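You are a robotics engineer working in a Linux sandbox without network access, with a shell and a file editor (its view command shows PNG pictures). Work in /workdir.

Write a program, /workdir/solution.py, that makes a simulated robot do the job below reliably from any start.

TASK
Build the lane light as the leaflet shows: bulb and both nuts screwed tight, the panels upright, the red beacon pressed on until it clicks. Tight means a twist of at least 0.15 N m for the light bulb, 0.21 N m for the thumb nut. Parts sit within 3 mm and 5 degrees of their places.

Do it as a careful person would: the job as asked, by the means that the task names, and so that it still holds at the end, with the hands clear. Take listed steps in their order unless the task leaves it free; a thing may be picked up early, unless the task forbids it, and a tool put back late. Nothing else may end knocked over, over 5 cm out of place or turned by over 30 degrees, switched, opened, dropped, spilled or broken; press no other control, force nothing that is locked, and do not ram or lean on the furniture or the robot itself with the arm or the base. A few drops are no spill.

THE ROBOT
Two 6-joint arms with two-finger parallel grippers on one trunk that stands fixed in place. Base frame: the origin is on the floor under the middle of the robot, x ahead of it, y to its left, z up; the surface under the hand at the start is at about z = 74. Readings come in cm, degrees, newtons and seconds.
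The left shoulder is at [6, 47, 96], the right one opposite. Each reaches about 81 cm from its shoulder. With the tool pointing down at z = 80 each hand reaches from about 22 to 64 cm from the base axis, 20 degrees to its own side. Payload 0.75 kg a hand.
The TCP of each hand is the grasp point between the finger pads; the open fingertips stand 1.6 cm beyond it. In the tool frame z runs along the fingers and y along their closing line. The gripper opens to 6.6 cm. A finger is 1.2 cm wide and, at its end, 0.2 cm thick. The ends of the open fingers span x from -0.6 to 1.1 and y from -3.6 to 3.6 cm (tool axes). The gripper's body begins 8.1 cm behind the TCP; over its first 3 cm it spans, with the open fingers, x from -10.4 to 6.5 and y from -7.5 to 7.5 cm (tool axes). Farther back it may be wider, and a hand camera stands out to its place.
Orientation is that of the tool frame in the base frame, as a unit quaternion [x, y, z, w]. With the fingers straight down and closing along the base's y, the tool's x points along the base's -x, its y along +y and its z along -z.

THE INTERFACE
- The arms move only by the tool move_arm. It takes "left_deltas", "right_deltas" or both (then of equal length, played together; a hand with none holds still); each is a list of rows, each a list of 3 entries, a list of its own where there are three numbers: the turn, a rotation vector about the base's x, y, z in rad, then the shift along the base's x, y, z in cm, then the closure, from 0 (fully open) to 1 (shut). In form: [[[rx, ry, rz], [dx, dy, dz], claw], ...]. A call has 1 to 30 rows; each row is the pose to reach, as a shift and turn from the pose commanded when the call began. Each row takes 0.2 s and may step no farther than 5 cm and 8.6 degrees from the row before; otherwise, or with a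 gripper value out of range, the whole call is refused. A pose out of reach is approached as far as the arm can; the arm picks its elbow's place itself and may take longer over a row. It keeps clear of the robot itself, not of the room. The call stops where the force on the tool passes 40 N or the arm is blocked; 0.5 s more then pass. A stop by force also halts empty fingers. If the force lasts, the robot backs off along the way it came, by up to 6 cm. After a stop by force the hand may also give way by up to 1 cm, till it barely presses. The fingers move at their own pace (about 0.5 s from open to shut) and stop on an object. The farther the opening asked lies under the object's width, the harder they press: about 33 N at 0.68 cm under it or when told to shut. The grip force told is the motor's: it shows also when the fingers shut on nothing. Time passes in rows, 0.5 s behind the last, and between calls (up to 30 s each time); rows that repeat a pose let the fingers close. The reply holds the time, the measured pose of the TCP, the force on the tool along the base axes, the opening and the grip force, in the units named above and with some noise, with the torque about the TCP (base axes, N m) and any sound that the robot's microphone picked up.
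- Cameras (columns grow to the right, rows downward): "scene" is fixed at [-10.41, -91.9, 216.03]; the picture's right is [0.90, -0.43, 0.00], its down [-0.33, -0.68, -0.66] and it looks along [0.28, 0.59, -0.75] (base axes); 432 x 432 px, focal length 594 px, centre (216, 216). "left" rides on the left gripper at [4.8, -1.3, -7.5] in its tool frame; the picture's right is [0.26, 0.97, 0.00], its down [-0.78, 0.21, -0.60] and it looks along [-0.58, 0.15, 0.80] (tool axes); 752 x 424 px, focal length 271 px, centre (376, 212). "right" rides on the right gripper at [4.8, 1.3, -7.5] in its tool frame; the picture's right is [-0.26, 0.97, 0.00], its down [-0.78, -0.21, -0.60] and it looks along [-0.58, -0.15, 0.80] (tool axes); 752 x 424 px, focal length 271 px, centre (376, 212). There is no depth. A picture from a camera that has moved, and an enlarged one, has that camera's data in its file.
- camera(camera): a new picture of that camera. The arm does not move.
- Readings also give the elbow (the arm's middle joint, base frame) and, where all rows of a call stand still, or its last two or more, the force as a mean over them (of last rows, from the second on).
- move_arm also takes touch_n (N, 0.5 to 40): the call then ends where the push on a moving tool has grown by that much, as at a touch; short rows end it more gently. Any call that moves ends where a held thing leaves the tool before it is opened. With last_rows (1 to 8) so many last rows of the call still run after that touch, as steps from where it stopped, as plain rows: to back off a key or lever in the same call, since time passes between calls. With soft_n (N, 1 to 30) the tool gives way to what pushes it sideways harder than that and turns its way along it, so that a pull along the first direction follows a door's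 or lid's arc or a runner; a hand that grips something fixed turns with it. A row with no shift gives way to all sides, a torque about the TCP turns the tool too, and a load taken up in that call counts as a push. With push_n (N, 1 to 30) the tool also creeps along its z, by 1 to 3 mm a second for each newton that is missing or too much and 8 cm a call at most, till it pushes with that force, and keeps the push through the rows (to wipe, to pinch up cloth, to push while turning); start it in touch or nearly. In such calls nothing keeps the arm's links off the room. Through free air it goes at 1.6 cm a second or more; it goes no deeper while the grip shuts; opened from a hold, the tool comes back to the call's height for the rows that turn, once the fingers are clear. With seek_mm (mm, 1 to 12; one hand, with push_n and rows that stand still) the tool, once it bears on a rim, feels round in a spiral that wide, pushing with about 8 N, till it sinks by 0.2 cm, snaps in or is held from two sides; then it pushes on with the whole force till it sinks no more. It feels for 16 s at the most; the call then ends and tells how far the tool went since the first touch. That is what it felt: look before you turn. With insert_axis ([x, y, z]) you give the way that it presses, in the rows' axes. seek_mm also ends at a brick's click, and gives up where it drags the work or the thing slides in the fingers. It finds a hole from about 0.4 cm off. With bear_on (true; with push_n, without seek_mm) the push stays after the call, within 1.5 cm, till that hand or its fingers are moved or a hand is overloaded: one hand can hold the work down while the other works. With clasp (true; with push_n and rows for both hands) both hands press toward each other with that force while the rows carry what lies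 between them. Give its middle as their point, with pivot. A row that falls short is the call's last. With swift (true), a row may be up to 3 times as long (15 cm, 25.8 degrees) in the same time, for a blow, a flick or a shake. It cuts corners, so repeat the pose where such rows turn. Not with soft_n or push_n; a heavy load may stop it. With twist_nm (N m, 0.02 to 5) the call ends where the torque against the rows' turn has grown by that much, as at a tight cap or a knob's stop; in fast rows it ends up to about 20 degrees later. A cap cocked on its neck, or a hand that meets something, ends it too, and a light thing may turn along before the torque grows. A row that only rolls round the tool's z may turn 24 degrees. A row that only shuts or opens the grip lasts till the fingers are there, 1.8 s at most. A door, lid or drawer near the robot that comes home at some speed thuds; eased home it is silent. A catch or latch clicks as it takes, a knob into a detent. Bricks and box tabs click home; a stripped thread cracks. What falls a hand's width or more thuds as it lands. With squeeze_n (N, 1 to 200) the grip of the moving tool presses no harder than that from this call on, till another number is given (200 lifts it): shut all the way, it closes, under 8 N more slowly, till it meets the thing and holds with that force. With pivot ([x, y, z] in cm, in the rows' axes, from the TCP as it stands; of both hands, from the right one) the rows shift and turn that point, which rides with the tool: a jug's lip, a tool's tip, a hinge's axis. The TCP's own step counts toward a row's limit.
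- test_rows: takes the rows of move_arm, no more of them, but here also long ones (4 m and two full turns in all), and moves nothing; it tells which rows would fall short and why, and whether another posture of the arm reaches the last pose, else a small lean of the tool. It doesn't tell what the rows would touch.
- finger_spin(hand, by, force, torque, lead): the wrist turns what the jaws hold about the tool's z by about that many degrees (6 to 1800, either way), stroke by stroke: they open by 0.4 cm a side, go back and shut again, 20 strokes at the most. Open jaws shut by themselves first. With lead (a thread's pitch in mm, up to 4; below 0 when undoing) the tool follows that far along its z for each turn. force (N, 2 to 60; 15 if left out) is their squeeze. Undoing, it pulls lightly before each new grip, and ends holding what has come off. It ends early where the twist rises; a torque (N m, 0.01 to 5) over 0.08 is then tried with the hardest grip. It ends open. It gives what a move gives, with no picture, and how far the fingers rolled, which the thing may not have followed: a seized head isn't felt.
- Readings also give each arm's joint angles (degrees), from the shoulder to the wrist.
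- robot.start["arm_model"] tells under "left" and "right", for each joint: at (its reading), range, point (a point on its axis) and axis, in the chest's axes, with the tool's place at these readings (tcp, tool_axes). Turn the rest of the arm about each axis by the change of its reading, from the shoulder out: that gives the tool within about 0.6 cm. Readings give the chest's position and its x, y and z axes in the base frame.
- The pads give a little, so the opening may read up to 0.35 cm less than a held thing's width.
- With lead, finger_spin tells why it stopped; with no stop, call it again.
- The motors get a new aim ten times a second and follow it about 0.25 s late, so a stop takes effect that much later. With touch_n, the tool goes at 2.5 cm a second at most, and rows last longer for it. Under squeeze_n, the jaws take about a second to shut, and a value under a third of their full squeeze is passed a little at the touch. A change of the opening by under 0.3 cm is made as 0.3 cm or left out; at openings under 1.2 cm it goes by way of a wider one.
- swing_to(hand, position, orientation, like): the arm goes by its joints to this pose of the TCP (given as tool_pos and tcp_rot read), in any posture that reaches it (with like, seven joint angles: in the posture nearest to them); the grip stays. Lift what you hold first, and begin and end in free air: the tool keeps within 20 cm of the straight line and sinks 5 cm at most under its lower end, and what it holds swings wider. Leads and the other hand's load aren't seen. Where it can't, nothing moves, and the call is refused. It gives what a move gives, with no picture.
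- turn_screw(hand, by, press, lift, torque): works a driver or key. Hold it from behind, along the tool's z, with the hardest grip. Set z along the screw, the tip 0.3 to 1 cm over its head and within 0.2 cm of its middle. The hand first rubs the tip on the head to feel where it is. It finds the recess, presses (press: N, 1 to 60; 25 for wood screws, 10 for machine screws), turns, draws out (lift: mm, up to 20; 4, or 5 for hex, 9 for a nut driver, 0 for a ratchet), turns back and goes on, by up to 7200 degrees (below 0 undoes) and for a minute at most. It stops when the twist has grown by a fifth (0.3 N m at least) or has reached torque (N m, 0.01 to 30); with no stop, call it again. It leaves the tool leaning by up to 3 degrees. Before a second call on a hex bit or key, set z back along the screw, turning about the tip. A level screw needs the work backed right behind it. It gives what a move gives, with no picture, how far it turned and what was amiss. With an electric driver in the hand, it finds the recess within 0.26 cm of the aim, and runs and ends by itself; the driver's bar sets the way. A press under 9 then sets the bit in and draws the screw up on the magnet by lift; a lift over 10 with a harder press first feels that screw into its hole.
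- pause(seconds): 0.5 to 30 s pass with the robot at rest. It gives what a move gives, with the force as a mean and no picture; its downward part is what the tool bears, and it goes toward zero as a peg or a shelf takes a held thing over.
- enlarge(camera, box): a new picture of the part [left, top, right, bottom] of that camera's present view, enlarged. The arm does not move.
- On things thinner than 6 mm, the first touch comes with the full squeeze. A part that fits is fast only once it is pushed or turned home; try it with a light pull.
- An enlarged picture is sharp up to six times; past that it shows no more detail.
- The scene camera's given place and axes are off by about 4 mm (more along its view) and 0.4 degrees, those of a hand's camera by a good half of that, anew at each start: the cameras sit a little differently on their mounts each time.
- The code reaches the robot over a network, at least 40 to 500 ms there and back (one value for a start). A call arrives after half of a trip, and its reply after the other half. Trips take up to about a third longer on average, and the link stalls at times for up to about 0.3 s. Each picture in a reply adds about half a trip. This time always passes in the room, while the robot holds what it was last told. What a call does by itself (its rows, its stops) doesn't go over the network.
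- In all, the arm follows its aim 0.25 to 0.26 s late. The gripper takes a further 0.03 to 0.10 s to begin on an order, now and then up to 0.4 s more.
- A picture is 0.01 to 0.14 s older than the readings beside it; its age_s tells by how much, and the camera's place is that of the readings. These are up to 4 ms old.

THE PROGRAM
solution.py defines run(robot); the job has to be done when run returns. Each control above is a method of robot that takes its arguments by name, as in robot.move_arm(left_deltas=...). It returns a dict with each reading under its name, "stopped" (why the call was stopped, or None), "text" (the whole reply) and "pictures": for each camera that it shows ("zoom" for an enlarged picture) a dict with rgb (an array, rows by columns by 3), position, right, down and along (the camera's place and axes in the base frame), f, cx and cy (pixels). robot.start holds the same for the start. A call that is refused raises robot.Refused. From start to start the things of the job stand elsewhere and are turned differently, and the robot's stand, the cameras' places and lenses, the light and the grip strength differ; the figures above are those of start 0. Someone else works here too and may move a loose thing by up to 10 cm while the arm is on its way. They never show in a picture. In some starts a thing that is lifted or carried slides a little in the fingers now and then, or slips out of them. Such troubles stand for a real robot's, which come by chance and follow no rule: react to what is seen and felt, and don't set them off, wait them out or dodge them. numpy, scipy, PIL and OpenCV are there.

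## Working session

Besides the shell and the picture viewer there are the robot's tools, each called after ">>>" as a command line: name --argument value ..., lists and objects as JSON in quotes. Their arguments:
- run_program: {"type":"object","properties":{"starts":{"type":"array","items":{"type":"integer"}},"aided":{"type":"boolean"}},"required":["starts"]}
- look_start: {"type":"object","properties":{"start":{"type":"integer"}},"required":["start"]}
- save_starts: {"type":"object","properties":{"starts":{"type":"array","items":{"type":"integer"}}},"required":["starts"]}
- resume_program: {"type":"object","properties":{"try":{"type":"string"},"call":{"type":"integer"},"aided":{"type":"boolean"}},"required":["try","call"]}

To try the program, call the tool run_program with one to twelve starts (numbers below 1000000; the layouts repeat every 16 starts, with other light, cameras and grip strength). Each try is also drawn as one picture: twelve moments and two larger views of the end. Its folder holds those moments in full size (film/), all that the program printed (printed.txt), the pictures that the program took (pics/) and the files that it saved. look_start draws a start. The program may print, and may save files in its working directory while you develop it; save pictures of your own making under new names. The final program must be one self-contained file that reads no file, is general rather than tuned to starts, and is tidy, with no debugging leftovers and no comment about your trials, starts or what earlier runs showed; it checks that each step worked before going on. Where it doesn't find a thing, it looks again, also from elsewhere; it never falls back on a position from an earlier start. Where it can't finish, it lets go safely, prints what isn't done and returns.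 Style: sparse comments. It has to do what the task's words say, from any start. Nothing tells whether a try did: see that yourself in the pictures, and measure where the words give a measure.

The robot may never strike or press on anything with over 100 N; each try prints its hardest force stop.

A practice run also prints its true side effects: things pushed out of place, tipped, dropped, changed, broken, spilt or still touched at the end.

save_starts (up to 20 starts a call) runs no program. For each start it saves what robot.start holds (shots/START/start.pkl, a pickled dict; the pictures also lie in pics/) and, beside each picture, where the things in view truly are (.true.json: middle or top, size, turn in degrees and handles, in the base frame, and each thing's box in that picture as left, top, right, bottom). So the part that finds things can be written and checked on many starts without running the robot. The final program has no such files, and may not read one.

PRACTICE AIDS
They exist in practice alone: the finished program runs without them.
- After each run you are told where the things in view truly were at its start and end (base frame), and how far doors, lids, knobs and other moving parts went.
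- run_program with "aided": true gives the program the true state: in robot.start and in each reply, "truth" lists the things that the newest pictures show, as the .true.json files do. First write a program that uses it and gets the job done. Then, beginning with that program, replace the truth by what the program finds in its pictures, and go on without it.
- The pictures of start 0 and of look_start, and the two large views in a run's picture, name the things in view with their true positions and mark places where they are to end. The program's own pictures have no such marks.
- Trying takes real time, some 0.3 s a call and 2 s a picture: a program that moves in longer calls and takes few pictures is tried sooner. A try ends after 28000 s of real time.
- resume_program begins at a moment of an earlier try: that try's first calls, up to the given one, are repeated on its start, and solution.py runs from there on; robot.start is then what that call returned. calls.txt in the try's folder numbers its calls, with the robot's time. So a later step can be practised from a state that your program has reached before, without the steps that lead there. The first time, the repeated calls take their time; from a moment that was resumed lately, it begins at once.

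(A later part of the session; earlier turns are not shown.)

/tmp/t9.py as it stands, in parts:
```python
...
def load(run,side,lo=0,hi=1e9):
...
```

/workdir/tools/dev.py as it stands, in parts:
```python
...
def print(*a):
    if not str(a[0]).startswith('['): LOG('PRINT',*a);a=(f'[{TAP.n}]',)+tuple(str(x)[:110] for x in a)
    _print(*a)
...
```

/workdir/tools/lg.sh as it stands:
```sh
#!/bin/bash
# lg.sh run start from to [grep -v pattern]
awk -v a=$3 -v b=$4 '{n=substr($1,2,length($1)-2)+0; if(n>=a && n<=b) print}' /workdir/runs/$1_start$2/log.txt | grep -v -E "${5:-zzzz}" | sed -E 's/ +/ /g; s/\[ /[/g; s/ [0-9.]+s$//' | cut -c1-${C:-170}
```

>>> run_program --starts '[44,45,46,47,48,49,50,51,52,53,54,55]'

```text
start 44: the program ran to its end; ended at 1790 s after 937 calls; force stops 0; side effects: none; picture: runs/034_start44/film.png
truly, at the start (base frame, cm): side panel middle [48.3, 36.9, 79.9], turned -90.0 degrees; number panel middle [57.3, 36.8, 79.9], turned -90.0 degrees; side panel middle [52.8, 36.9, 79.9], turned -90.0 degrees; number panel middle [61.8, 36.8, 79.9], turned -90.0 degrees; lamp roof middle [48.3, -7.0, 75.2], turned 179.0 degrees; light bulb middle [34.7, 6.1, 75.9], turned -178.0 degrees; thumb nut middle [36.8, 19.9, 74.7], turned -159.0 degrees; thumb nut middle [32.3, -16.9, 74.7], turned 21.0 degrees; red beacon middle [46.5, -29.0, 76.4], turned 130.0 degrees; bulb holder middle [33.0, -5.0, 75.0], turned -90.0 degrees; panel rack middle [55.3, 36.8, 75.0], turned -90.0 degrees
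truly, at the end (base frame, cm): side panel middle [46.1, 5.6, 82.4], turned 0.0 degrees; number panel middle [40.6, 14.1, 82.4], turned -90.0 degrees; side panel middle [46.0, 22.3, 82.5], turned 0.0 degrees; lamp roof middle [46.1, 13.9, 89.2], turned 90.0 degrees; thumb nut middle [40.5, 22.5, 89.3], turned 27.0 degrees; thumb nut middle [51.5, 5.5, 89.3], turned -67.0 degrees; red beacon middle [46.1, 13.9, 91.1], turned -125.0 degrees; bulb holder middle [33.0, -5.0, 75.0], turned -90.0 degrees; panel rack middle [55.3, 36.8, 75.0], turned -91.0 degrees
[246] setback: the number panel slipped out of the fingers
[464] setback: the thumb nut is not where it was
[497] setback: the thumb nut has turned in the fingers
[937] The lane light is built.

start 45: the program ran to its end; ended at 1732 s after 859 calls; force stops 0; side effects: none; picture: runs/034_start45/film.png
truly, at the start (base frame, cm): side panel middle [40.8, 25.1, 79.9], turned -73.0 degrees; number panel middle [49.4, 27.7, 79.9], turned -73.0 degrees; side panel middle [45.1, 26.4, 79.9], turned -73.0 degrees; number panel middle [53.7, 29.0, 79.9], turned -73.0 degrees; lamp roof middle [48.9, -20.3, 75.2], turned -78.0 degrees; light bulb middle [30.5, 9.1, 75.9], turned 146.0 degrees; thumb nut middle [23.9, -26.0, 74.7], turned 112.0 degrees; thumb nut middle [25.0, -33.3, 74.7], turned 106.0 degrees; red beacon middle [33.8, -30.7, 76.4], turned -69.0 degrees; bulb holder middle [28.0, -15.0, 75.0], turned -90.0 degrees; panel rack middle [47.5, 27.1, 75.0], turned -73.0 degrees
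truly, at the end (base frame, cm): side panel middle [41.1, -4.3, 82.4], turned 0.0 degrees; number panel middle [35.7, 3.9, 82.4], turned -90.0 degrees; lamp roof middle [41.1, 4.1, 89.2], turned -90.0 degrees; thumb nut middle [35.5, 12.5, 89.3], turned -71.0 degrees; thumb nut middle [46.5, -4.5, 89.3], turned -65.0 degrees; red beacon middle [41.1, 4.1, 91.1], turned -126.0 degrees; bulb holder middle [28.0, -15.0, 75.0], turned -90.0 degrees; panel rack middle [47.5, 27.1, 75.0], turned -73.0 degrees; leaflet middle [71.6, 15.4, 87.3], turned -94.0 degrees
[562] setback: the thumb nut slipped out of the fingers
[586] setback: the thumb nut slipped out of the fingers
[859] The lane light is built.

start 46: the program ran to its end; ended at 1884 s after 864 calls; force stops 0; side effects: none; picture: runs/034_start46/film.png
truly, at the start (base frame, cm): side panel middle [41.2, 35.4, 79.9], turned -78.0 degrees; number panel middle [50.0, 37.3, 79.9], turned -78.0 degrees; side panel middle [45.6, 36.3, 79.9], turned -78.0 degrees; number panel middle [54.4, 38.2, 79.9], turned -78.0 degrees; lamp roof middle [52.6, -11.6, 75.2], turned 49.0 degrees; light bulb middle [31.4, 30.1, 75.9], turned 82.0 degrees; thumb nut middle [34.0, -32.3, 74.7], turned -18.0 degrees; thumb nut middle [34.4, -21.7, 74.7], turned -87.0 degrees; red beacon middle [40.8, -33.0, 76.4], turned -116.0 degrees; bulb holder middle [33.0, -5.0, 75.0], turned -90.0 degrees; panel rack middle [48.0, 36.8, 75.0], turned -78.0 degrees
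truly, at the end (base frame, cm): side panel middle [46.1, 5.6, 82.4], turned 0.0 degrees; side panel middle [46.0, 22.3, 82.4], turned 0.0 degrees; number panel middle [40.6, 14.1, 82.4], turned -90.0 degrees; lamp roof middle [46.0, 13.9, 89.2], turned 90.0 degrees; thumb nut middle [40.5, 22.5, 89.3], turned 51.0 degrees; thumb nut middle [51.5, 5.5, 89.3], turned -4.0 degrees; red beacon middle [46.0, 13.9, 91.1], turned 19.0 degrees; panel rack middle [48.0, 36.8, 75.0], turned -78.0 degrees; bulb holder middle [33.0, -5.0, 75.0], turned -90.0 degrees
[864] The lane light is built.

start 47: the program ran to its end; ended at 2087 s after 899 calls; force stops 0; side effects: none; picture: runs/034_start47/film.png
truly, at the start (base frame, cm): side panel middle [44.0, 38.8, 79.9], turned -61.0 degrees; number panel middle [51.9, 43.2, 79.9], turned -61.0 degrees; side panel middle [48.0, 41.0, 79.9], turned -61.0 degrees; number panel middle [55.9, 45.3, 79.9], turned -61.0 degrees; lamp roof middle [66.8, -16.5, 75.2], turned 83.0 degrees; light bulb middle [65.2, 10.5, 75.9], turned 26.0 degrees; thumb nut middle [46.0, 5.1, 74.7], turned -148.0 degrees; thumb nut middle [33.7, -30.2, 74.7], turned -79.0 degrees; red beacon middle [46.7, -21.1, 76.4], turned -143.0 degrees; bulb holder middle [38.0, 0.0, 75.0], turned -90.0 degrees; panel rack middle [50.2, 42.2, 75.0], turned -61.0 degrees
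truly, at the end (base frame, cm): side panel middle [51.1, 10.7, 82.4], turned 0.0 degrees; number panel middle [45.6, 19.0, 82.4], turned -90.0 degrees; lamp roof middle [51.1, 19.0, 89.2], turned 90.0 degrees; thumb nut middle [45.5, 27.5, 89.3], turned -92.0 degrees; thumb nut middle [56.5, 10.5, 89.3], turned -41.0 degrees; red beacon middle [51.1, 19.0, 91.1], turned -64.0 degrees; panel rack middle [50.2, 42.2, 75.0], turned -61.0 degrees
[899] The lane light is built.

start 48: the program ran to its end; ended at 1558 s after 912 calls; force stops 0; side effects: none; picture: runs/034_start48/film.png
truly, at the start (base frame, cm): side panel middle [34.2, 38.7, 79.9], turned -53.0 degrees; number panel middle [41.4, 44.1, 79.9], turned -53.0 degrees; side panel middle [37.8, 41.4, 79.9], turned -53.0 degrees; number panel middle [45.0, 46.8, 79.9], turned -53.0 degrees; lamp roof middle [56.2, -8.2, 75.2], turned 134.0 degrees; light bulb middle [58.8, 18.1, 75.9], turned -13.0 degrees; thumb nut middle [39.4, -7.3, 74.7], turned 132.0 degrees; thumb nut middle [32.7, 27.3, 74.7], turned 72.0 degrees; red beacon middle [47.1, -25.9, 76.4], turned 114.0 degrees; panel rack middle [39.8, 42.9, 75.0], turned -53.0 degrees; bulb holder middle [33.0, 0.0, 75.0], turned -90.0 degrees
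truly, at the end (base frame, cm): side panel middle [46.0, 10.6, 82.4], turned 0.0 degrees; number panel middle [40.7, 18.9, 82.4], turned -90.0 degrees; lamp roof middle [46.0, 19.0, 89.2], turned 90.0 degrees; thumb nut middle [51.5, 10.5, 89.3], turned 142.0 degrees; thumb nut middle [40.5, 27.5, 89.3], turned -172.0 degrees; red beacon middle [46.0, 19.0, 91.1], turned -159.0 degrees; panel rack middle [39.8, 42.9, 75.0], turned -53.0 degrees
[912] The lane light is built.

start 49: the program ran to its end; ended at 1321 s after 877 calls; force stops 0; side effects: none; picture: runs/034_start49/film.png
truly, at the start (base frame, cm): side panel middle [51.3, 37.1, 79.9], turned -75.0 degrees; number panel middle [60.0, 39.5, 79.9], turned -75.0 degrees; side panel middle [55.6, 38.3, 79.9], turned -75.0 degrees; number panel middle [64.3, 40.7, 79.9], turned -75.0 degrees; lamp roof middle [65.1, -14.9, 75.2], turned -35.0 degrees; light bulb middle [61.9, 20.7, 75.9], turned -65.0 degrees; thumb nut middle [34.3, 12.4, 74.7], turned 171.0 degrees; thumb nut middle [41.1, 3.8, 74.7], turned -94.0 degrees; red beacon middle [46.7, -16.5, 76.4], turned -39.0 degrees; bulb holder middle [38.0, -5.0, 75.0], turned -90.0 degrees
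truly, at the end (base frame, cm): side panel middle [51.0, 5.7, 82.4], turned 0.0 degrees; number panel middle [45.6, 14.0, 82.4], turned -90.0 degrees; side panel middle [51.1, 22.3, 82.4], turned 0.0 degrees; number panel middle [56.4, 13.9, 82.4], turned -90.0 degrees; lamp roof middle [37.9, -15.0, 76.3], turned 35.0 degrees; light bulb middle [51.0, 14.0, 81.3], turned 59.0 degrees; thumb nut middle [44.2, 36.3, 74.7], turned -128.0 degrees; thumb nut middle [41.1, 3.8, 74.7], turned -94.0 degrees; red beacon middle [60.2, -17.3, 76.4], turned -41.0 degrees; panel rack middle [58.0, 39.0, 75.0], turned -75.0 degrees
[43] setback: the bulb slipped out of the fingers
[451] setback: the roof slipped out of the fingers
[520] setback: did not find the roof
[590] setback: did not find the roof
[662] setback: did not find the roof
[732] setback: did not find the roof
[806] setback: did not find the roof
[876] setback: did not find the roof
[877] Not done: roof, thumb nut, thumb nut, beacon

start 50: the program ran to its end; ended at 1986 s after 1017 calls; force stops 0; side effects: none; picture: runs/034_start50/film.png
truly, at the start (base frame, cm): side panel middle [53.4, 29.4, 79.9], turned -55.0 degrees; number panel middle [60.8, 34.6, 79.9], turned -55.0 degrees; side panel middle [57.1, 32.0, 79.9], turned -55.0 degrees; number panel middle [64.4, 37.2, 79.9], turned -55.0 degrees; lamp roof middle [53.9, -19.7, 75.2], turned 178.0 degrees; light bulb middle [30.2, -3.7, 75.9], turned -150.0 degrees; thumb nut middle [38.4, 1.2, 74.7], turned -171.0 degrees; thumb nut middle [32.5, -20.1, 74.7], turned -26.0 degrees; red beacon middle [50.6, -36.2, 76.4], turned -171.0 degrees; bulb holder middle [38.0, -10.0, 75.0], turned -90.0 degrees
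truly, at the end (base frame, cm): side panel middle [51.0, 17.3, 82.4], turned 0.0 degrees; number panel middle [45.7, 8.9, 82.4], turned -90.0 degrees; side panel middle [51.1, 0.7, 82.4], turned 0.0 degrees; lamp roof middle [51.0, 9.0, 89.2], turned -89.0 degrees; thumb nut middle [45.5, 17.5, 89.3], turned 25.0 degrees; thumb nut middle [56.5, 0.5, 89.3], turned -119.0 degrees; red beacon middle [51.0, 9.0, 91.1], turned -66.0 degrees; bulb holder middle [38.0, -10.0, 75.0], turned -90.0 degrees; panel rack middle [59.1, 33.4, 75.0], turned -55.0 degrees
[305] setback: the number panel has turned in the fingers
[1017] The lane light is built.

start 51: the program ran to its end; ended at 1793 s after 857 calls; force stops 0; side effects: none; picture: runs/034_start51/film.png
truly, at the start (base frame, cm): side panel middle [46.9, 25.7, 79.9], turned -113.0 degrees; number panel middle [55.2, 22.2, 79.9], turned -113.0 degrees; side panel middle [51.1, 23.9, 79.9], turned -113.0 degrees; number panel middle [59.4, 20.4, 79.9], turned -113.0 degrees; lamp roof middle [65.7, -32.9, 75.2], turned 90.0 degrees; light bulb middle [31.5, 1.1, 75.9], turned -161.0 degrees; thumb nut middle [35.0, -12.4, 74.7], turned 23.0 degrees; thumb nut middle [51.7, -39.4, 74.7], turned 82.0 degrees; red beacon middle [35.6, -34.9, 76.4], turned 12.0 degrees; bulb holder middle [33.0, -25.0, 75.0], turned -90.0 degrees; panel rack middle [53.4, 22.9, 75.0], turned -113.0 degrees
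truly, at the end (base frame, cm): side panel middle [46.1, -14.3, 82.4], turned -180.0 degrees; number panel middle [40.7, -6.0, 82.4], turned -90.0 degrees; lamp roof middle [46.1, -6.0, 89.2], turned 90.0 degrees; thumb nut middle [40.5, 2.5, 89.3], turned 50.0 degrees; thumb nut middle [51.5, -14.5, 89.3], turned 76.0 degrees; red beacon middle [46.1, -6.0, 91.1], turned -48.0 degrees; panel rack middle [53.4, 22.9, 75.0], turned -113.0 degrees; bulb holder middle [33.0, -25.0, 75.0], turned -90.0 degrees
[857] The lane light is built.

start 52: the program ran to its end; ended at 1631 s after 802 calls; force stops 0; side effects: none; picture: runs/034_start52/film.png
truly, at the start (base frame, cm): side panel middle [37.2, 34.1, 79.9], turned -90.0 degrees; number panel middle [46.2, 34.0, 79.9], turned -90.0 degrees; side panel middle [41.7, 34.1, 79.9], turned -90.0 degrees; number panel middle [50.7, 34.0, 79.9], turned -90.0 degrees; lamp roof middle [51.6, -18.8, 75.2], turned -130.0 degrees; light bulb middle [30.1, 8.1, 75.9], turned -173.0 degrees; thumb nut middle [28.6, -2.0, 74.7], turned -127.0 degrees; thumb nut middle [42.7, -38.4, 74.7], turned -152.0 degrees; red beacon middle [30.6, -25.4, 76.4], turned -10.0 degrees; bulb holder middle [33.0, -10.0, 75.0], turned -90.0 degrees; panel rack middle [44.2, 34.1, 75.0], turned -90.0 degrees
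truly, at the end (base frame, cm): side panel middle [46.1, 0.6, 82.4], turned 0.0 degrees; number panel middle [40.6, 8.9, 82.4], turned -90.0 degrees; lamp roof middle [46.1, 9.0, 89.2], turned -90.0 degrees; thumb nut middle [40.5, 17.5, 89.3], turned -129.0 degrees; thumb nut middle [51.5, 0.5, 89.3], turned -36.0 degrees; red beacon middle [46.1, 9.0, 91.1], turned -70.0 degrees; panel rack middle [44.2, 34.1, 75.0], turned -90.0 degrees; bulb holder middle [33.0, -10.0, 75.0], turned -90.0 degrees
[802] The lane light is built.

start 53: the program ran to its end; ended at 1955 s after 1005 calls; force stops 0; side effects: none; picture: runs/034_start53/film.png
truly, at the start (base frame, cm): side panel middle [36.8, 36.5, 79.9], turned -93.0 degrees; number panel middle [45.8, 36.1, 79.9], turned -93.0 degrees; side panel middle [41.3, 36.3, 79.9], turned -93.0 degrees; number panel middle [50.3, 35.9, 79.9], turned -93.0 degrees; lamp roof middle [64.9, -10.5, 75.2], turned -87.0 degrees; light bulb middle [36.1, 17.9, 75.9], turned 25.0 degrees; thumb nut middle [33.0, 9.3, 74.7], turned -164.0 degrees; thumb nut middle [50.6, -21.5, 74.7], turned -153.0 degrees; red beacon middle [49.5, -3.3, 76.4], turned 88.0 degrees; bulb holder middle [38.0, -5.0, 75.0], turned -90.0 degrees; panel rack middle [43.8, 36.2, 75.0], turned -93.0 degrees
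truly, at the end (base frame, cm): side panel middle [50.9, 5.7, 82.4], turned 180.0 degrees; number panel middle [45.6, 14.1, 82.4], turned -90.0 degrees; lamp roof middle [51.0, 13.9, 89.2], turned -90.0 degrees; thumb nut middle [45.5, 22.5, 89.3], turned -129.0 degrees; thumb nut middle [56.5, 5.5, 89.3], turned -112.0 degrees; red beacon middle [51.0, 13.9, 91.1], turned 163.0 degrees; panel rack middle [43.8, 36.2, 75.0], turned -93.0 degrees; bulb holder middle [38.0, -5.0, 75.0], turned -90.0 degrees
[1005] The lane light is built.

start 54: the program ran to its end; ended at 765 s after 416 calls; force stops 0; side effects: none; picture: runs/034_start54/film.png
truly, at the start (base frame, cm): side panel middle [52.6, 39.4, 79.9], turned -73.0 degrees; number panel middle [61.2, 42.1, 79.9], turned -73.0 degrees; side panel middle [56.9, 40.7, 79.9], turned -73.0 degrees; number panel middle [65.5, 43.4, 79.9], turned -73.0 degrees; lamp roof middle [59.5, -7.8, 75.2], turned -164.0 degrees; light bulb middle [59.5, -25.1, 75.9], turned -92.0 degrees; thumb nut middle [43.2, 3.5, 74.7], turned 87.0 degrees; thumb nut middle [43.3, -27.8, 74.7], turned -108.0 degrees; red beacon middle [34.6, -19.5, 76.4], turned 109.0 degrees; bulb holder middle [38.0, -5.0, 75.0], turned -90.0 degrees
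truly, at the end (base frame, cm): side panel middle [33.8, -31.9, 74.2], turned -60.0 degrees; number panel middle [61.2, 42.1, 79.9], turned -73.0 degrees; side panel middle [56.9, 40.7, 79.9], turned -73.0 degrees; number panel middle [65.5, 43.4, 79.9], turned -73.0 degrees; lamp roof middle [59.5, -7.8, 75.2], turned -164.0 degrees; light bulb middle [51.0, 14.0, 81.4], turned -36.0 degrees; thumb nut middle [43.2, 3.5, 74.7], turned 87.0 degrees; thumb nut middle [43.3, -27.8, 74.7], turned -108.0 degrees; red beacon middle [34.6, -19.5, 76.4], turned 109.0 degrees; panel rack middle [59.3, 41.5, 75.0], turned -73.0 degrees
[177] setback: the side panel has turned in the fingers
[219] setback: the side panel has turned in the fingers
[295] setback: the side panel has turned in the fingers
[339] setback: the side panel has turned in the fingers
[384] setback: the side panel has turned in the fingers
[404] setback: the side panel sits badly in the fingers
[404] setback: the side panel sits badly in the fingers
[413] setback: the side panel is not where it was
[416] Not done: side panel, side panel, number panel, number panel, roof, thumb nut, thumb nut, beacon

start 55: the program ran to its end; ended at 1667 s after 794 calls; force stops 0; side effects: none; picture: runs/034_start55/film.png
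truly, at the start (base frame, cm): side panel middle [36.1, 50.5, 79.9], turned -113.0 degrees; number panel middle [44.4, 46.9, 79.9], turned -113.0 degrees; side panel middle [40.2, 48.7, 79.9], turned -113.0 degrees; number panel middle [48.5, 45.2, 79.9], turned -113.0 degrees; lamp roof middle [51.2, -0.7, 75.2], turned 16.0 degrees; light bulb middle [52.3, 24.3, 75.9], turned -123.0 degrees; thumb nut middle [29.7, 28.8, 74.7], turned 26.0 degrees; thumb nut middle [38.9, -25.5, 74.7], turned 83.0 degrees; red beacon middle [50.0, -14.6, 76.4], turned -86.0 degrees; bulb holder middle [28.0, 5.0, 75.0], turned -90.0 degrees; panel rack middle [42.5, 47.7, 75.0], turned -113.0 degrees; leaflet middle [69.9, 34.8, 87.3], turned -84.0 degrees
truly, at the end (base frame, cm): side panel middle [41.0, 15.6, 82.4], turned -180.0 degrees; number panel middle [35.6, 24.0, 82.4], turned 90.0 degrees; lamp roof middle [41.1, 24.0, 89.2], turned 90.0 degrees; thumb nut middle [46.5, 15.5, 89.3], turned -12.0 degrees; thumb nut middle [35.5, 32.5, 89.3], turned 98.0 degrees; red beacon middle [41.1, 24.0, 91.1], turned -41.0 degrees; panel rack middle [42.5, 47.7, 75.0], turned -113.0 degrees
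[397] setback: the thumb nut slipped out of the fingers
[794] The lane light is built.
```

```bash
cd /workdir && cp -r src old/src_034; C=170 tools/lg.sh 034 54 140 416 "see|edge|send|straight|settle|find" | head -120
```

```text
[140] !! row 24 (left hand): the torque grew by the amount asked []
[141] grip left (6.0,) gap 6.03 0.10
[144] height 0.12 [0.01 0.02 6.07 -0.04 0.24]
[148] grip left (0, 18) gap 4.32 15.10
[150] grip left (6.0,) gap 6.02 0.00
[154] check bulb [0.01 0.03 6.06 -0.07 0.09]
[154] STEP side panel t=316
[155] plan side panel [51.46 5.55] rest 2.5 l24(3.6) 0
[155] plan side panel [51.46 5.55] rest 0 l24(4.1) 0
[155] plan side panel [51.48 22.21] rest 2.5 l6(1.9) 0
[155] plan side panel [51.48 22.21] rest 0 l0(2.0) 0
[155] plan side panel [51.46 5.55] rest 0 l24(4.1) 0
[155] plan side panel [51.48 22.21] rest 0 l0(2.0) 0
[155] plan side panel [51.46 5.55] rest 0 l30(4.3) 0
[155] plan side panel [51.48 22.21] rest 0 l0(2.0) 0
[155] plan side panel [51.46 5.55] rest 0 l24(4.1) 0
[157] travel left [51.28 44.19 90.08] miss [0.04 0.04 -0.02 -0.1 -0.27 0.02]
[167] grip left (0,) gap 0.29 33.10
[169] pick side panel in hand [0.07 -0.01 -0.17 -0.18 0.47 -0.05]
[171] travel left [48.38 5.45 101.34] miss [-0.19 -0.15 0.21 -0.38 -0.1 0.2 ]
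[173] travel right [40.48 -12.35 97.8 ] miss [0.19 0.09 0.21 0.15 -0.32 -0.07]
[177] watch 0.06 [0.06 -0.21 13.89] lean [-0.15 0.44]
[177] PRINT setback: the side panel has turned in the fingers
[179] STEP side panel t=362
[180] travel right [23.68 -33.39 108.86] miss [0.15 -0.07 0.03 0.03 -0.16 -0.21]
[181] travel left [29.11 -3.36 104.24] miss [0.04 0.06 0.18 -0.09 0.46 0.13]
[183] travel right [31.36 -11.34 109.53] miss [-0. -0. 0.08 -0.21 0. 0.09]
[191] grip right (0,) gap 0.29 33.20
[193] grip left (2.6,) gap 2.58 0.00
[195] travel left [38.63 44.46 101.53] miss [-0.13 -0.16 -0.1 -0.51 0.17 -0.28]
[196] pick side panel in hand [0.01 0. 0.05 0.27 -0.12 0.12]
[196] pass_over side panel [30.79 -6.34 99.98] lean 7 by right at [2.45 -0.05 10. ] z [-0.5 0. -0.86]
[196] regrip True
[197] travel right [42.97 -8.52 103.85] miss [0.05 0.02 -0.13 -0.08 0.17 0.15]
[198] travel left [36.93 -2.22 108.12] miss [-0.36 -0.2 0.1 -0.01 -0. -0.34]
[207] grip left (0,) gap 0.29 33.20
[209] grip right (2.6,) gap 2.58 0.10
[211] travel right [23.47 -33.54 108.69] miss [-0.05 -0.22 -0.14 -0.32 -0.34 -0.2 ]
[212] pick side panel in hand [-0.01 -0.04 0.02 0.03 -0.08 -0.32]
[212] pass_over side panel [44.86 -5.04 99.89] lean 37 by left at [-2.96 0.03 10.34] z [0.41 0. -0.91]
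[212] regrip True
[213] travel left [48.62 5.71 101.15] miss [0.12 0.12 -0.15 0.38 -0. 0.22]
[215] travel right [40.1 -12.46 97.43] miss [-0.18 -0.01 -0.16 0.11 -0.25 0.31]
[219] watch 0.06 [0.33 0.24 13.54] lean [0.79 -0.48]
[219] PRINT setback: the side panel has turned in the fingers
[221] STEP side panel t=435
[222] travel right [23.7 -33.41 108.96] miss [0.17 -0.08 0.13 -0.02 -0.08 -0.5 ]
[223] travel left [29.03 -3.23 104.12] miss [0.01 0.08 -0.04 0.04 0.2 0.05]
[225] travel right [31.19 -11.44 109.11] miss [-0.14 0. -0.02 -0.1 -0.26 0.31]
[234] grip right (0,) gap 0.29 33.50
[236] grip left (2.6,) gap 2.58 0.10
[238] travel left [38.67 44.55 101.48] miss [-0.08 -0.07 -0.15 0.15 0.38 -0.2 ]
[239] pick side panel in hand [-0.03 0. -0.18 0.24 -0.52 0.14]
[239] pass_over side panel [30.76 -6.28 99.5 ] lean 7 by right at [2.37 -0.05 9.81] z [-0.51 0. -0.86]
[239] regrip True
[240] travel right [43.16 -8.69 103.78] miss [0.21 -0.19 -0.12 0.23 -0.05 -0.35]
[241] travel left [38. -2.03 108.72] miss [-0.2 -0.04 0.13 0.16 -0.16 -0.09]
[250] grip left (0,) gap 0.29 32.80
[252] grip right (2.6,) gap 2.58 0.10
[255] travel right [23.46 -33.53 108.8 ] miss [-0.06 -0.2 -0.02 -0.17 0.1 0.12]
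[256] pick side panel in hand [-0.23 -0.03 -0.11 -0.04 -0.33 -0.25]
[256] pass_over side panel [44.33 -5.77 99.66] lean 27 by left at [-3.06 0.03 10.14] z [0.4 -0. -0.92]
[256] regrip True
[257] travel left [29.22 -3.2 103.45] miss [0.13 0.23 -0.49 0.82 0.4 -0.13]
[259] travel right [31.33 -11.09 108.83] miss [-0.07 0.12 0.02 -0.2 0.06 0.21]
[267] grip right (0,) gap 0.29 32.80
[269] grip left (2.6,) gap 2.58 0.10
[271] travel left [38.62 44.5 101.47] miss [-0.14 -0.12 -0.16 0.02 0.28 -0.26]
[272] pick side panel in hand [0.04 0. 0.12 0.27 0.01 0.11]
[272] pass_over side panel [30.85 -6.14 99.06] lean 7 by right at [2.48 -0.05 10.06] z [-0.5 0. -0.87]
[272] regrip True
[273] travel right [42.93 -8.66 103.86] miss [0.01 -0.09 -0.14 -0.09 0.52 -0.02]
[274] travel left [37.17 -2.09 108.14] miss [-0.13 0.02 0.13 0.05 -0.31 -0.08]
[283] grip left (0,) gap 0.29 33.10
[285] grip right (2.6,) gap 2.58 0.00
[287] travel right [23.61 -33.46 108.89] miss [0.09 -0.14 0.06 0.11 0.02 -0.3 ]
[288] pick side panel in hand [0.05 -0.04 -0.02 0.06 0.04 -0.3 ]
[288] pass_over side panel [44.85 -5.37 99.87] lean 37 by left at [-2.91 0.02 10.32] z [0.41 0. -0.91]
[288] regrip True
[289] travel left [48.53 5.62 101.04] miss [-0.02 0.05 -0.24 -0.16 0.18 0.03]
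[291] travel right [40.23 -12.33 97.6 ] miss [-0.06 0.13 0.01 0.08 0.02 0.24]
[295] watch 0.06 [0.17 0.05 13.44] lean [0.73 0.12]
[295] PRINT setback: the side panel has turned in the fingers
[297] STEP side panel t=563
[298] travel right [23.48 -33.38 108.77] miss [-0.04 -0.05 -0.06 -0.27 0.31 0.09]
[299] travel left [28.92 -3.39 104.52] miss [-0.11 -0.04 0.36 -0.17 0.32 -0.31]
[301] travel right [31.14 -11.56 109.57] miss [-0.01 -0.04 0.01 0. 0.06 0.07]
[310] grip right (0,) gap 0.29 33.10
[312] grip left (2.6,) gap 2.58 0.10
[314] travel left [38.78 44.58 101.68] miss [0.02 -0.03 0.05 0.03 0.1 -0.23]
[315] pick side panel in hand [-0.18 0. -0.19 0.25 -0.75 0.12]
[315] pass_over side panel [30.5 -6.41 99.91] lean 7 by right at [2.27 -0.05 9.87] z [-0.51 0. -0.86]
[315] regrip True
[316] travel right [42.95 -8.41 103.72] miss [0.03 0.04 -0.22 -0.12 0.37 -0.13]
[317] travel left [36.96 -2.17 107.94] miss [-0.37 -0.14 -0.06 -0.25 0.14 -0.51]
[327] grip left (0,) gap 0.29 33.70
[329] grip right (2.6,) gap 2.58 0.00
[331] travel right [23.48 -33.4 108.8 ] miss [-0.04 -0.07 -0.02 0.16 0.01 -0.36]
[332] pick side panel in hand [0.05 -0.03 -0.04 -0.01 0.04 -0.25]
[332] pass_over side panel [44.75 -5.4 99.9 ] lean 36 by left at [-2.91 0.03 10.29] z [0.41 -0. -0.91]
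[332] regrip True
[333] travel left [48.65 5.61 101.17] miss [0.09 0.03 -0.08 0.28 0.05 -0.15]
[335] travel right [40.11 -12.55 97.54] miss [-0.17 -0.08 -0.05 0.14 -0.21 0.01]
[339] watch 0.06 [0.33 0.11 13.6 ] lean [0.67 -0.37]
[339] PRINT setback: the side panel has turned in the fingers
[341] STEP side panel t=636
[342] travel right [23.79 -33.3 109.05] miss [0.26 0.02 0.23 0.11 -0.02 -0.18]
[343] travel left [29.21 -3.21 104.44] miss [0.18 0.13 0.31 -0.32 0.45 0.2 ]
[345] travel right [31.35 -11.4 109.53] miss [-0.19 -0.07 -0.01 -0.38 0.03 0.32]
[353] grip right (0,) gap 0.29 33.10
[355] grip left (2.6,) gap 2.58 0.00
[357] travel left [38.58 44.54 101.68] miss [-0.17 -0.07 0.05 -0.37 -0.02 -0.44]
[358] pick side panel in hand [0.05 0. 0.01 0.25 0.1 0.11]
[358] pass_over side panel [30.9 -6.24 99.89] lean 7 by right at [2.43 -0.05 9.96] z [-0.5 0. -0.87]
[358] regrip True
[359] travel right [42.91 -8.57 103.81] miss [-0.03 -0.03 -0.16 -0.04 0.01 0.11]
[360] travel left [36.86 -2.28 108.13] miss [-0.33 -0.16 0.13 -0.04 0. -0.22]
[372] grip left (0,) gap 0.29 32.70
[374] grip right (2.6,) gap 2.58 0.10
[376] travel right [23.52 -33.42 108.88] miss [-0. -0.1 0.06 -0.02 -0.37 -0.39]
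```

View /workdir/runs/034_start49/film.png

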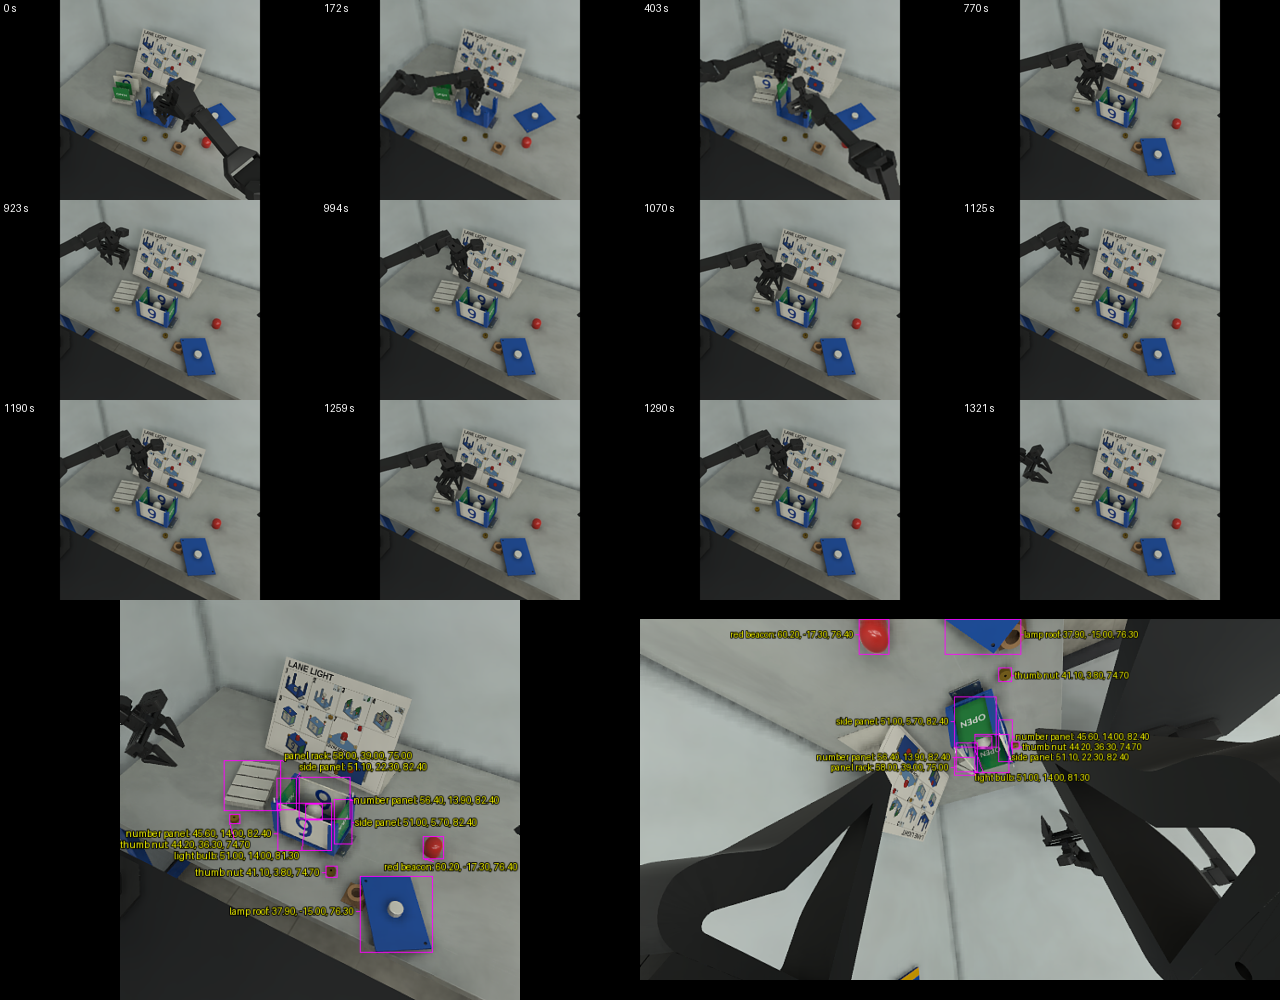

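```bash
cd /workdir && python3 - <<'E'
import pickle,glob,re,numpy as np
for d in sorted(glob.glob('runs/02[6-9]_*')+glob.glob('runs/034_*')):
    try: txt=open(d+'/log.txt').read()
    except: continue
    hits=re.findall(r'\[(\d+)\] PRINT setback: the (.*) slipped',txt)
    if not hits: continue
    log={l[0]:l for l in pickle.load(open(d+'/log.pkl','rb'))[0]}
    for n,what in hits:
        n=int(n);_,name,k,r=log[n];h='left' if 'left_deltas' in k else 'right'
        g=[int(x) for x in re.findall(r'\[(\d+)\]\s+grip %s \(0,\)'%h,txt) if int(x)<=n][-1]
        print(d[5:],what,n,'grip at',g,log[g][3][h+'_tool_pos'],'dt %.1f'%(r['time']-log[g][3]['time']),'->',r[h+'_tool_pos'],(r['stopped'] or '')[:20],len(k[h+'_deltas']))
E
```

```text
026_start11 number panel 377 grip at 374 [54.19, 30.33, 84.67] dt 2.7 -> [54.35, 30.22, 95.8] stopped in row 4 (le 16
026_start13 side panel 205 grip at 202 [45.06, 25.81, 84.79] dt 3.6 -> [45.07, 22.5, 92.48] stopped in row 5 (le 22
026_start2 side panel 153 grip at 150 [55.11, 35.08, 84.94] dt 4.8 -> [55.98, 34.53, 100.2] stopped in row 5 (le 30
028_start17 bulb 43 grip at 40 [63.55, 21.69, 77.35] dt 5.3 -> [63.3, 25.79, 89.65] stopped in row 4 (le 30
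028_start17 number panel 262 grip at 259 [64.38, 43.85, 83.76] dt 4.7 -> [63.56, 43.6, 97.26] stopped in row 4 (le 15
028_start21 number panel 299 grip at 298 [49.9, 36.27, 84.67] dt 1.5 -> [49.97, 36.16, 88.28] stopped in row 3 (le 3
028_start25 thumb nut 447 grip at 446 [33.2, 1.82, 76.11] dt 2.4 -> [33.33, 1.6, 80.0] stopped in row 3 (le 3
028_start27 thumb nut 655 grip at 654 [32.05, -24.88, 76.21] dt 1.9 -> [32.02, -24.75, 79.69] stopped in row 3 (ri 3
028_start31 bulb 153 grip at 149 [51.16, 18.96, 83.85] dt 4.5 -> [51.14, 18.8, 89.52] stopped in row 3 (le 3
029_start35 thumb nut 629 grip at 628 [51.9, -39.29, 76.09] dt 2.2 -> [51.9, -39.56, 79.73] stopped in row 3 (ri 3
029_start36 number panel 256 grip at 253 [46.16, 36.37, 85.05] dt 3.4 -> [46.47, 39.79, 98.7] stopped in row 5 (le 19
029_start38 roof 435 grip at 434 [34.96, 10.23, 76.72] dt 1.3 -> [35.09, 10.06, 80.35] stopped in row 3 (le 3
034_start44 number panel 246 grip at 245 [57.24, 36.49, 84.59] dt 1.8 -> [57.33, 36.51, 88.29] stopped in row 3 (le 3
034_start45 thumb nut 562 grip at 559 [25.7, -33.52, 76.23] dt 4.4 -> [29.87, -30.08, 85.72] stopped in row 6 (ri 30
034_start45 thumb nut 586 grip at 583 [27.39, -22.39, 75.78] dt 5.2 -> [27.87, -18.58, 89.66] stopped in row 7 (ri 24
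034_start49 bulb 43 grip at 40 [63.96, 21.56, 77.52] dt 4.6 -> [63.56, 26.74, 91.39] stopped in row 5 (le 30
034_start49 roof 451 grip at 448 [42.8, -18.17, 76.88] dt 4.7 -> [34.26, -15.94, 92.16] stopped in row 6 (ri 28
034_start55 thumb nut 397 grip at 394 [38.95, -25.78, 76.0] dt 4.4 -> [34.84, -12.22, 79.46] stopped in row 7 (ri 11
```

```bash
cd /workdir && cat src/d_vision.py; C=150 tools/lg.sh 034 49 448 475 "edge|send|straight|settle" | head -40
```

```text
from c_parts import *


# ---------------------------------------------------------------- pictures

GAMMA = 2.2
BLEED = 0.28
HUES = {BLUE: 0, GREEN: 1, RED: 2, BRASS: 3, WOOD: 3, DARK: 4}


def hues(rgb):
    """How blue, green, red, yellow and dark each white-balanced colour is."""
    r, g, b = np.moveaxis(rgb, -1, 0)
    return np.stack([(b - np.maximum(r, 0.8 * g)) / (b + r + 14), (g - np.maximum(r, 0.9 * b)) / (g + r + 14),
                     (r - np.maximum(g, b)) / (r + g + 14), (0.5 * (r + g) - b) / (0.5 * (r + g) + b + 14),
                     -0.6 * np.log(r + g + b + 30)], -1)


def painted(rgb, paint):
    blue, green, red, yellow, dark = np.moveaxis(hues(rgb), -1, 0)
    return {BLUE: blue > 0.2, GREEN: green > 0.1, RED: (red > 0.25) & (rgb[..., 1] < 1.5 * rgb[..., 2] + 10),
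            BRASS: (yellow > 0.24) & (red < 0.2), WOOD: (yellow > 0.12) & (yellow < 0.4) & (red > 0.05) & (red < 0.25),
            WHITE: (np.ptp(rgb, axis=-1) < 0.25 * rgb.mean(-1)) & (rgb.mean(-1) > 60)}[paint]


def balance(rgb):
    """Channel gains that make the table a neutral grey."""
    pixels = rgb[::3, ::3].reshape(-1, 3).astype(float) + 1
    light = pixels.mean(1)
    plain = (np.ptp(pixels, axis=1) < 0.3 * light) & (light > 0.55 * np.percentile(light, 90))
    grey = np.median(pixels[plain] if plain.sum() > 50 else pixels, axis=0)
    return grey.mean() / grey


class Picture:
    def __init__(self, data, gains):
        rgb = data["rgb"] * gains
        rgb *= 140 / (np.percentile(rgb[::3, ::3].max(2), 80) + 1)
        self.linear = cv2.GaussianBlur((rgb / 128).astype(np.float32) ** GAMMA, (0, 0), 0.7)
        self.f, self.centre = float(data["f"]), np.array([data["cx"], data["cy"]], float)
        self.size = np.array(self.linear.shape[1::-1])
        axes = np.array([data["right"], data["down"], data["along"]], float).T
        self.told = pose(data["position"], Rotation.from_matrix(axes).as_matrix())

    def shrunk(self, k):
        small, k = copy.copy(self), int(max(1, k))
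        small.f, small.centre, small.size = self.f / k, self.centre / k, self.size // k
        small.linear = cv2.resize(self.linear[:small.size[1] * k, :small.size[0] * k], small.size.tolist(),
                                  interpolation=cv2.INTER_AREA)
        return small

    def pixel(self, P):
        return self.centre + self.f * P[..., :2] / np.maximum(P[..., 2:], 0.1)

    def ray(self, uv):
        xy = (np.asarray(uv, float) - self.centre) / self.f
        return unit(np.concatenate([xy, np.ones_like(xy[..., :1])], -1))

    def within(self, uv, margin=0):
        return ((uv > margin) & (uv < self.size - margin)).all(-1)

    def colour(self, uv):
        grid = (uv - 0.5).astype(np.float32).reshape(len(uv), -1, 2)
        linear = cv2.remap(self.linear, grid, None, cv2.INTER_LINEAR, borderMode=cv2.BORDER_REPLICATE)
        return 128 * linear.reshape(uv.shape[:-1] + (3,)) ** (1 / GAMMA)

    @property
    def rgb(self):
        return 128 * self.linear ** (1 / GAMMA)


def cast(bodies, rays):
    """First hit of camera rays among (shape, pose in the camera) pairs: distance, paint, index."""
    depth, paint, owner = np.full(len(rays), 1e4), np.full(len(rays), NOTHING), np.full(len(rays), -1)
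    for n, (shape, T) in enumerate(bodies):
        middle = apply(T, shape.middle)
        near = np.nonzero(middle @ middle - np.maximum(rays @ middle, 0) ** 2 < shape.radius ** 2)[0]
        if len(near):
            d, p = shape.cast(inv(T)[:3, 3], rays[near] @ T[:3, :3])
            first = d < depth[near]
            depth[near[first]], paint[near[first]], owner[near[first]] = d[first], p[first], n
    return depth, paint, owner


class Edges:
    """The edges of one part that a picture should show, with the paints on their two sides."""

    def __init__(self, picture, shape, T, others=(), spacing=5.0, clear=3.0):
        self.picture = picture
        points, tangents = shape.outline(inv(T)[:3, 3], spacing / picture.f)
        P = apply(T, points)
        uv = picture.pixel(P)
        along = picture.pixel(apply(T, points + 0.01 * tangents)) - uv
        keep = picture.within(uv, 4) & (P[:, 2] > 2) & (norm(along, axis=1) > 0.0012 * picture.f / norm(P, axis=1))
        points, P, uv, normal = points[keep], P[keep], uv[keep], unit(along[keep])[:, ::-1] * [1, -1]
        bodies = [(shape, T), *others]
        sides = np.array([-clear, -0.3, 0.3, clear])
        probes = picture.ray(uv + sides[:, None, None] * normal).reshape(-1, 3)
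        depth, paint, owner = (a.reshape(4, -1) for a in cast(bodies, probes))
        far = norm(P, axis=1)
        own = ((owner[1:3] == 0) & (depth[1:3] < far + 1.5)).any(0)
        faint = (paint[1] == paint[2]) & (paint[0] == paint[3]) & (owner[1] != owner[2]) & (np.abs(depth[1] - depth[2]) > 1.5)
        in_front = np.isin(paint[1:3], (BRASS, RED)).any(0) & (depth > far + 2)
        keep = own & ((paint[1] != paint[2]) & (paint[0] != paint[3]) | faint) & ((paint != FINGER) | in_front).all(0)
        keep &= (cast(bodies, unit(P))[0] > far - 0.25) & ((owner[1:3] == 0) & (paint[1:3] != GLARE)).any(0)
        self.points, self.normal, self.paints, self.faint = points[keep], normal[keep], paint[1:3, keep].T, faint[keep]
        self.wanted = np.zeros((len(self.points), 5))
        for paint, channel in HUES.items():
            self.wanted[:, channel] += 1.0 * (self.paints[:, 1] == paint) - (self.paints[:, 0] == paint)
        self.tinted = np.abs(self.wanted).sum(1) > 0

    def strength(self, uv, offsets):
        """How well the picture shows each edge (0 to 1) when it is moved by these pixel offsets."""
        at = uv[:, None] + offsets
        a, b = (self.picture.colour(at + s * self.normal[:, None]) for s in (-2.5, 2.5))
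        tint = np.einsum("nok,nk->no", hues(b) - hues(a), self.wanted) / 0.35
        light = np.abs(np.log((b.sum(-1) + 30) / (a.sum(-1) + 30))) / 0.2
        return np.where(self.tinted[:, None], np.clip(tint, 0, 1), 0.6 * np.clip(light, 0, 1)) * self.picture.within(at)

    def search(self, T, reach):
        """The three likeliest places of each edge along its normal, and their weights."""
        self.uv = self.picture.pixel(apply(T, self.points))
        steps = np.arange(-int(reach) - 4, int(reach) + 5.0)
        profile = self.picture.colour(self.uv[:, None] + steps[:, None] * self.normal[:, None])
        linear = (profile / 128) ** GAMMA
        slope = norm(linear[:, 2:] - linear[:, :-2], axis=2)
        left, mid, right = slope[:, 1:-3], slope[:, 2:-2], slope[:, 3:-1]
        tint = hues(profile)
        tint = np.einsum("nok,nk->no", tint[:, 6:] + tint[:, 5:-1] - tint[:, :-6] - tint[:, 1:-5], self.wanted) / 2
        light = norm(profile[:, 4:-2] - profile[:, 2:-4], axis=2) / (norm(profile[:, 3:-3], axis=2) + 25)
        score = np.where(self.tinted[:, None], np.clip((tint - 0.1) / 0.25, 0, 1) * np.clip(light / 0.06, 0, 1),
                         0.7 * np.clip((light - 0.022) / 0.06, 0, 1))
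        score = score * (mid >= left) * (mid > right) * (1 + 0.05 * light)
        offset = steps[3:-3] + np.clip(0.5 * (left - right) / np.minimum(left + right - 2 * mid, -1e-6), -0.5, 0.5)
        offset -= BLEED * self.wanted[:, :4].sum(1, keepdims=True)
        best = np.argsort(-score, axis=1)[:, :3]
        self.found, self.score = np.take_along_axis(offset, best, 1), np.take_along_axis(score, best, 1)

    def misfit(self, T, scale):
        """Residuals in pixels, robust weights, and the Jacobian for a nudge of T."""
        P = apply(T, self.points)
        error = ((self.picture.pixel(P) - self.uv) * self.normal).sum(1)[:, None] - self.found
        weight = self.score / (1 + (error / scale) ** 2) ** 2
        pick = np.arange(len(P)), weight.argmax(1)
        grad = np.c_[self.normal, -(self.normal * P[:, :2]).sum(1) / P[:, 2]] * self.picture.f / P[:, 2:]
        return error[pick], weight[pick], np.c_[grad, np.cross(P - T[:3, 3], grad)]


class Fit:
    def __init__(self, T, info=np.zeros((6, 6)), count=0, shown=0, surprise=0.0):
        self.T, self.info, self.count, self.shown, self.surprise = T, info, count, shown, surprise
        self.share, self.merit = count / max(shown, 1), count - 0.5 * shown - 0.3 * surprise
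        self.good = self.share > 0.6 and count >= 14 and surprise < 40


def fit(picture, shape, T, mean, prior, others, reaches):
    """Pose of a part in the camera, starting from T; `prior` is the information matrix about `mean`."""
    for reach in reaches:
        edges = Edges(picture, shape, T, others, spacing=7.0 if reach > 5 else 5.0)
        if len(edges.points) < 5:
            return Fit(T)
        edges.search(T, reach)
        for shrink in (0.7, 0.55, 0.45, 0.4, 0.4):
            error, weight, J = edges.misfit(T, reach * shrink)
            weight = weight / (0.6 * reach) ** 2
            info = (J.T * weight) @ J
            T = nudged(T, -np.linalg.solve(info + prior, (J.T * weight) @ error + prior @ between(mean, T)))
    good, offset = (np.abs(error) < 1.3) & (weight > 0.01), between(mean, T)
    return Fit(T, info, int(good.sum()), int((good | ~edges.faint).sum()), offset @ prior @ offset)


def slide(picture, shape, T, others, reach, tries=3):
    """Scores and pixel offsets, of up to `reach`, at which the part's edges match best."""
    edges = Edges(picture, shape, T, others, spacing=8.0)
    if len(edges.points) < 6:
        return []
    grid = np.arange(-(reach // 2), reach // 2 + 1) * 2.0
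    offsets = np.stack(np.meshgrid(grid, grid), -1).reshape(-1, 2)
    score, found = edges.strength(picture.pixel(apply(T, edges.points)), offsets).mean(0), []
    for _ in range(tries):
        if score.max() > 0:
            found.append((score.max(), offsets[score.argmax()]))
            score[norm(offsets - found[-1][1], axis=1) < 5] = -1
    return found


def locate(picture, shape, T, S, others):
    """The best fit of a part that is expected at T with covariance S, from several beginnings."""
    middle, prior = apply(T, shape.middle), np.linalg.inv(S)
    far = norm(middle)
    picture = picture.shrunk(picture.f / far / shape.detail)
    across = np.eye(3) - np.outer(middle, middle) / far ** 2
    doubt = max(np.trace(across @ (L @ S @ L.T)[:3, :3]) for L in map(lever, shape.corners @ T[:3, :3].T)) ** 0.5
    reach, starts = 2.5 * doubt * picture.f / far, [T]
    if reach > 7:
        small = picture.shrunk(min(reach / 14, picture.f * shape.radius / far / 30))
        uv = small.pixel(middle)
        for _, offset in slide(small, shape, T, others, min(reach * small.f / picture.f, 50)):
            starts.append(turned(T, np.cross(small.ray(uv), small.ray(uv + offset)), np.zeros(3)))
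        starts = [fit(small, shape, start, T, prior, others, (9, 5)).T for start in starts]
    best = max((fit(picture, shape, start, T, prior, others, (6, 4, 2.5)) for start in starts), key=lambda f: f.merit)
    rng = np.random.default_rng(0)
    for _ in range(10):
        if not 0.3 < best.share < 0.93:
            break
        jolt = np.linalg.cholesky(np.linalg.inv(prior / 2 + best.info / (5 * best.count))) @ rng.normal(size=6)
        best = max(best, fit(picture, shape, nudged(best.T, jolt), T, prior, others, (10, 6, 4, 2.5)), key=lambda f: f.merit)
    return best


def coated(picture, kind, T, others):
    """The share of a part's visible surface that has its paint; all of it where little is visible."""
    shape = kind.shape
    rays = unit(apply(T, shape.middle) + shape.radius * np.random.default_rng(0).uniform(-1, 1, (1500, 3)))
    _, paint, owner = cast([(shape, T), *others], rays)
    uv = picture.pixel(rays[(owner == 0) & (paint == kind.paint)])
    uv, whole = uv[picture.within(uv)], (cast([(shape, T)], rays)[1] == kind.paint).sum()
    return painted(picture.colour(uv), kind.paint).mean() if len(uv) > 0.3 * whole else 1.0
[448] grip right (0,) gap 3.47 33.30
[450] see right roof ok 147/160 [0.04 -0. -0.01 -0.01 0.03 0.58]
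[450] pick roof in hand [0.02 -0.01 -0.04 0.04 0.28 -0.37]
[451] !! row 6 (right hand): the held thing left the tool []
[451] PRINT setback: the roof slipped out of the fingers
[452] grip right (2.0,) gap 1.99 0.00
[453] STEP roof t=724
[455] travel right [44.44 -32.02 114.93] miss [-0.09 0.16 0.38 -0.08 0.34 -0.04]
[459] find scene roof False 3 pics 2.9s 
[460] travel right [33.87 -29.21 109.3 ] miss [0.16 -0.16 0.56 0.32 -0.84 0.4 ]
[461] see right base ok 57/63 [-0.1 -0.07 0.07 0.02 0.02 0.03]
[464] find right roof False 3 pics 4.1s 
[468] find scene roof False 3 pics 2.5s 
[469] travel right [33.92 -37.73 108.77] miss [-0.13 0.28 0.03 -0.01 -0.11 0.29]
[470] see right base ok 46/57 [-0.09 -0.07 0.01 -0.02 0.02 0.04]
[473] find right roof False 3 pics 3.8s 
```

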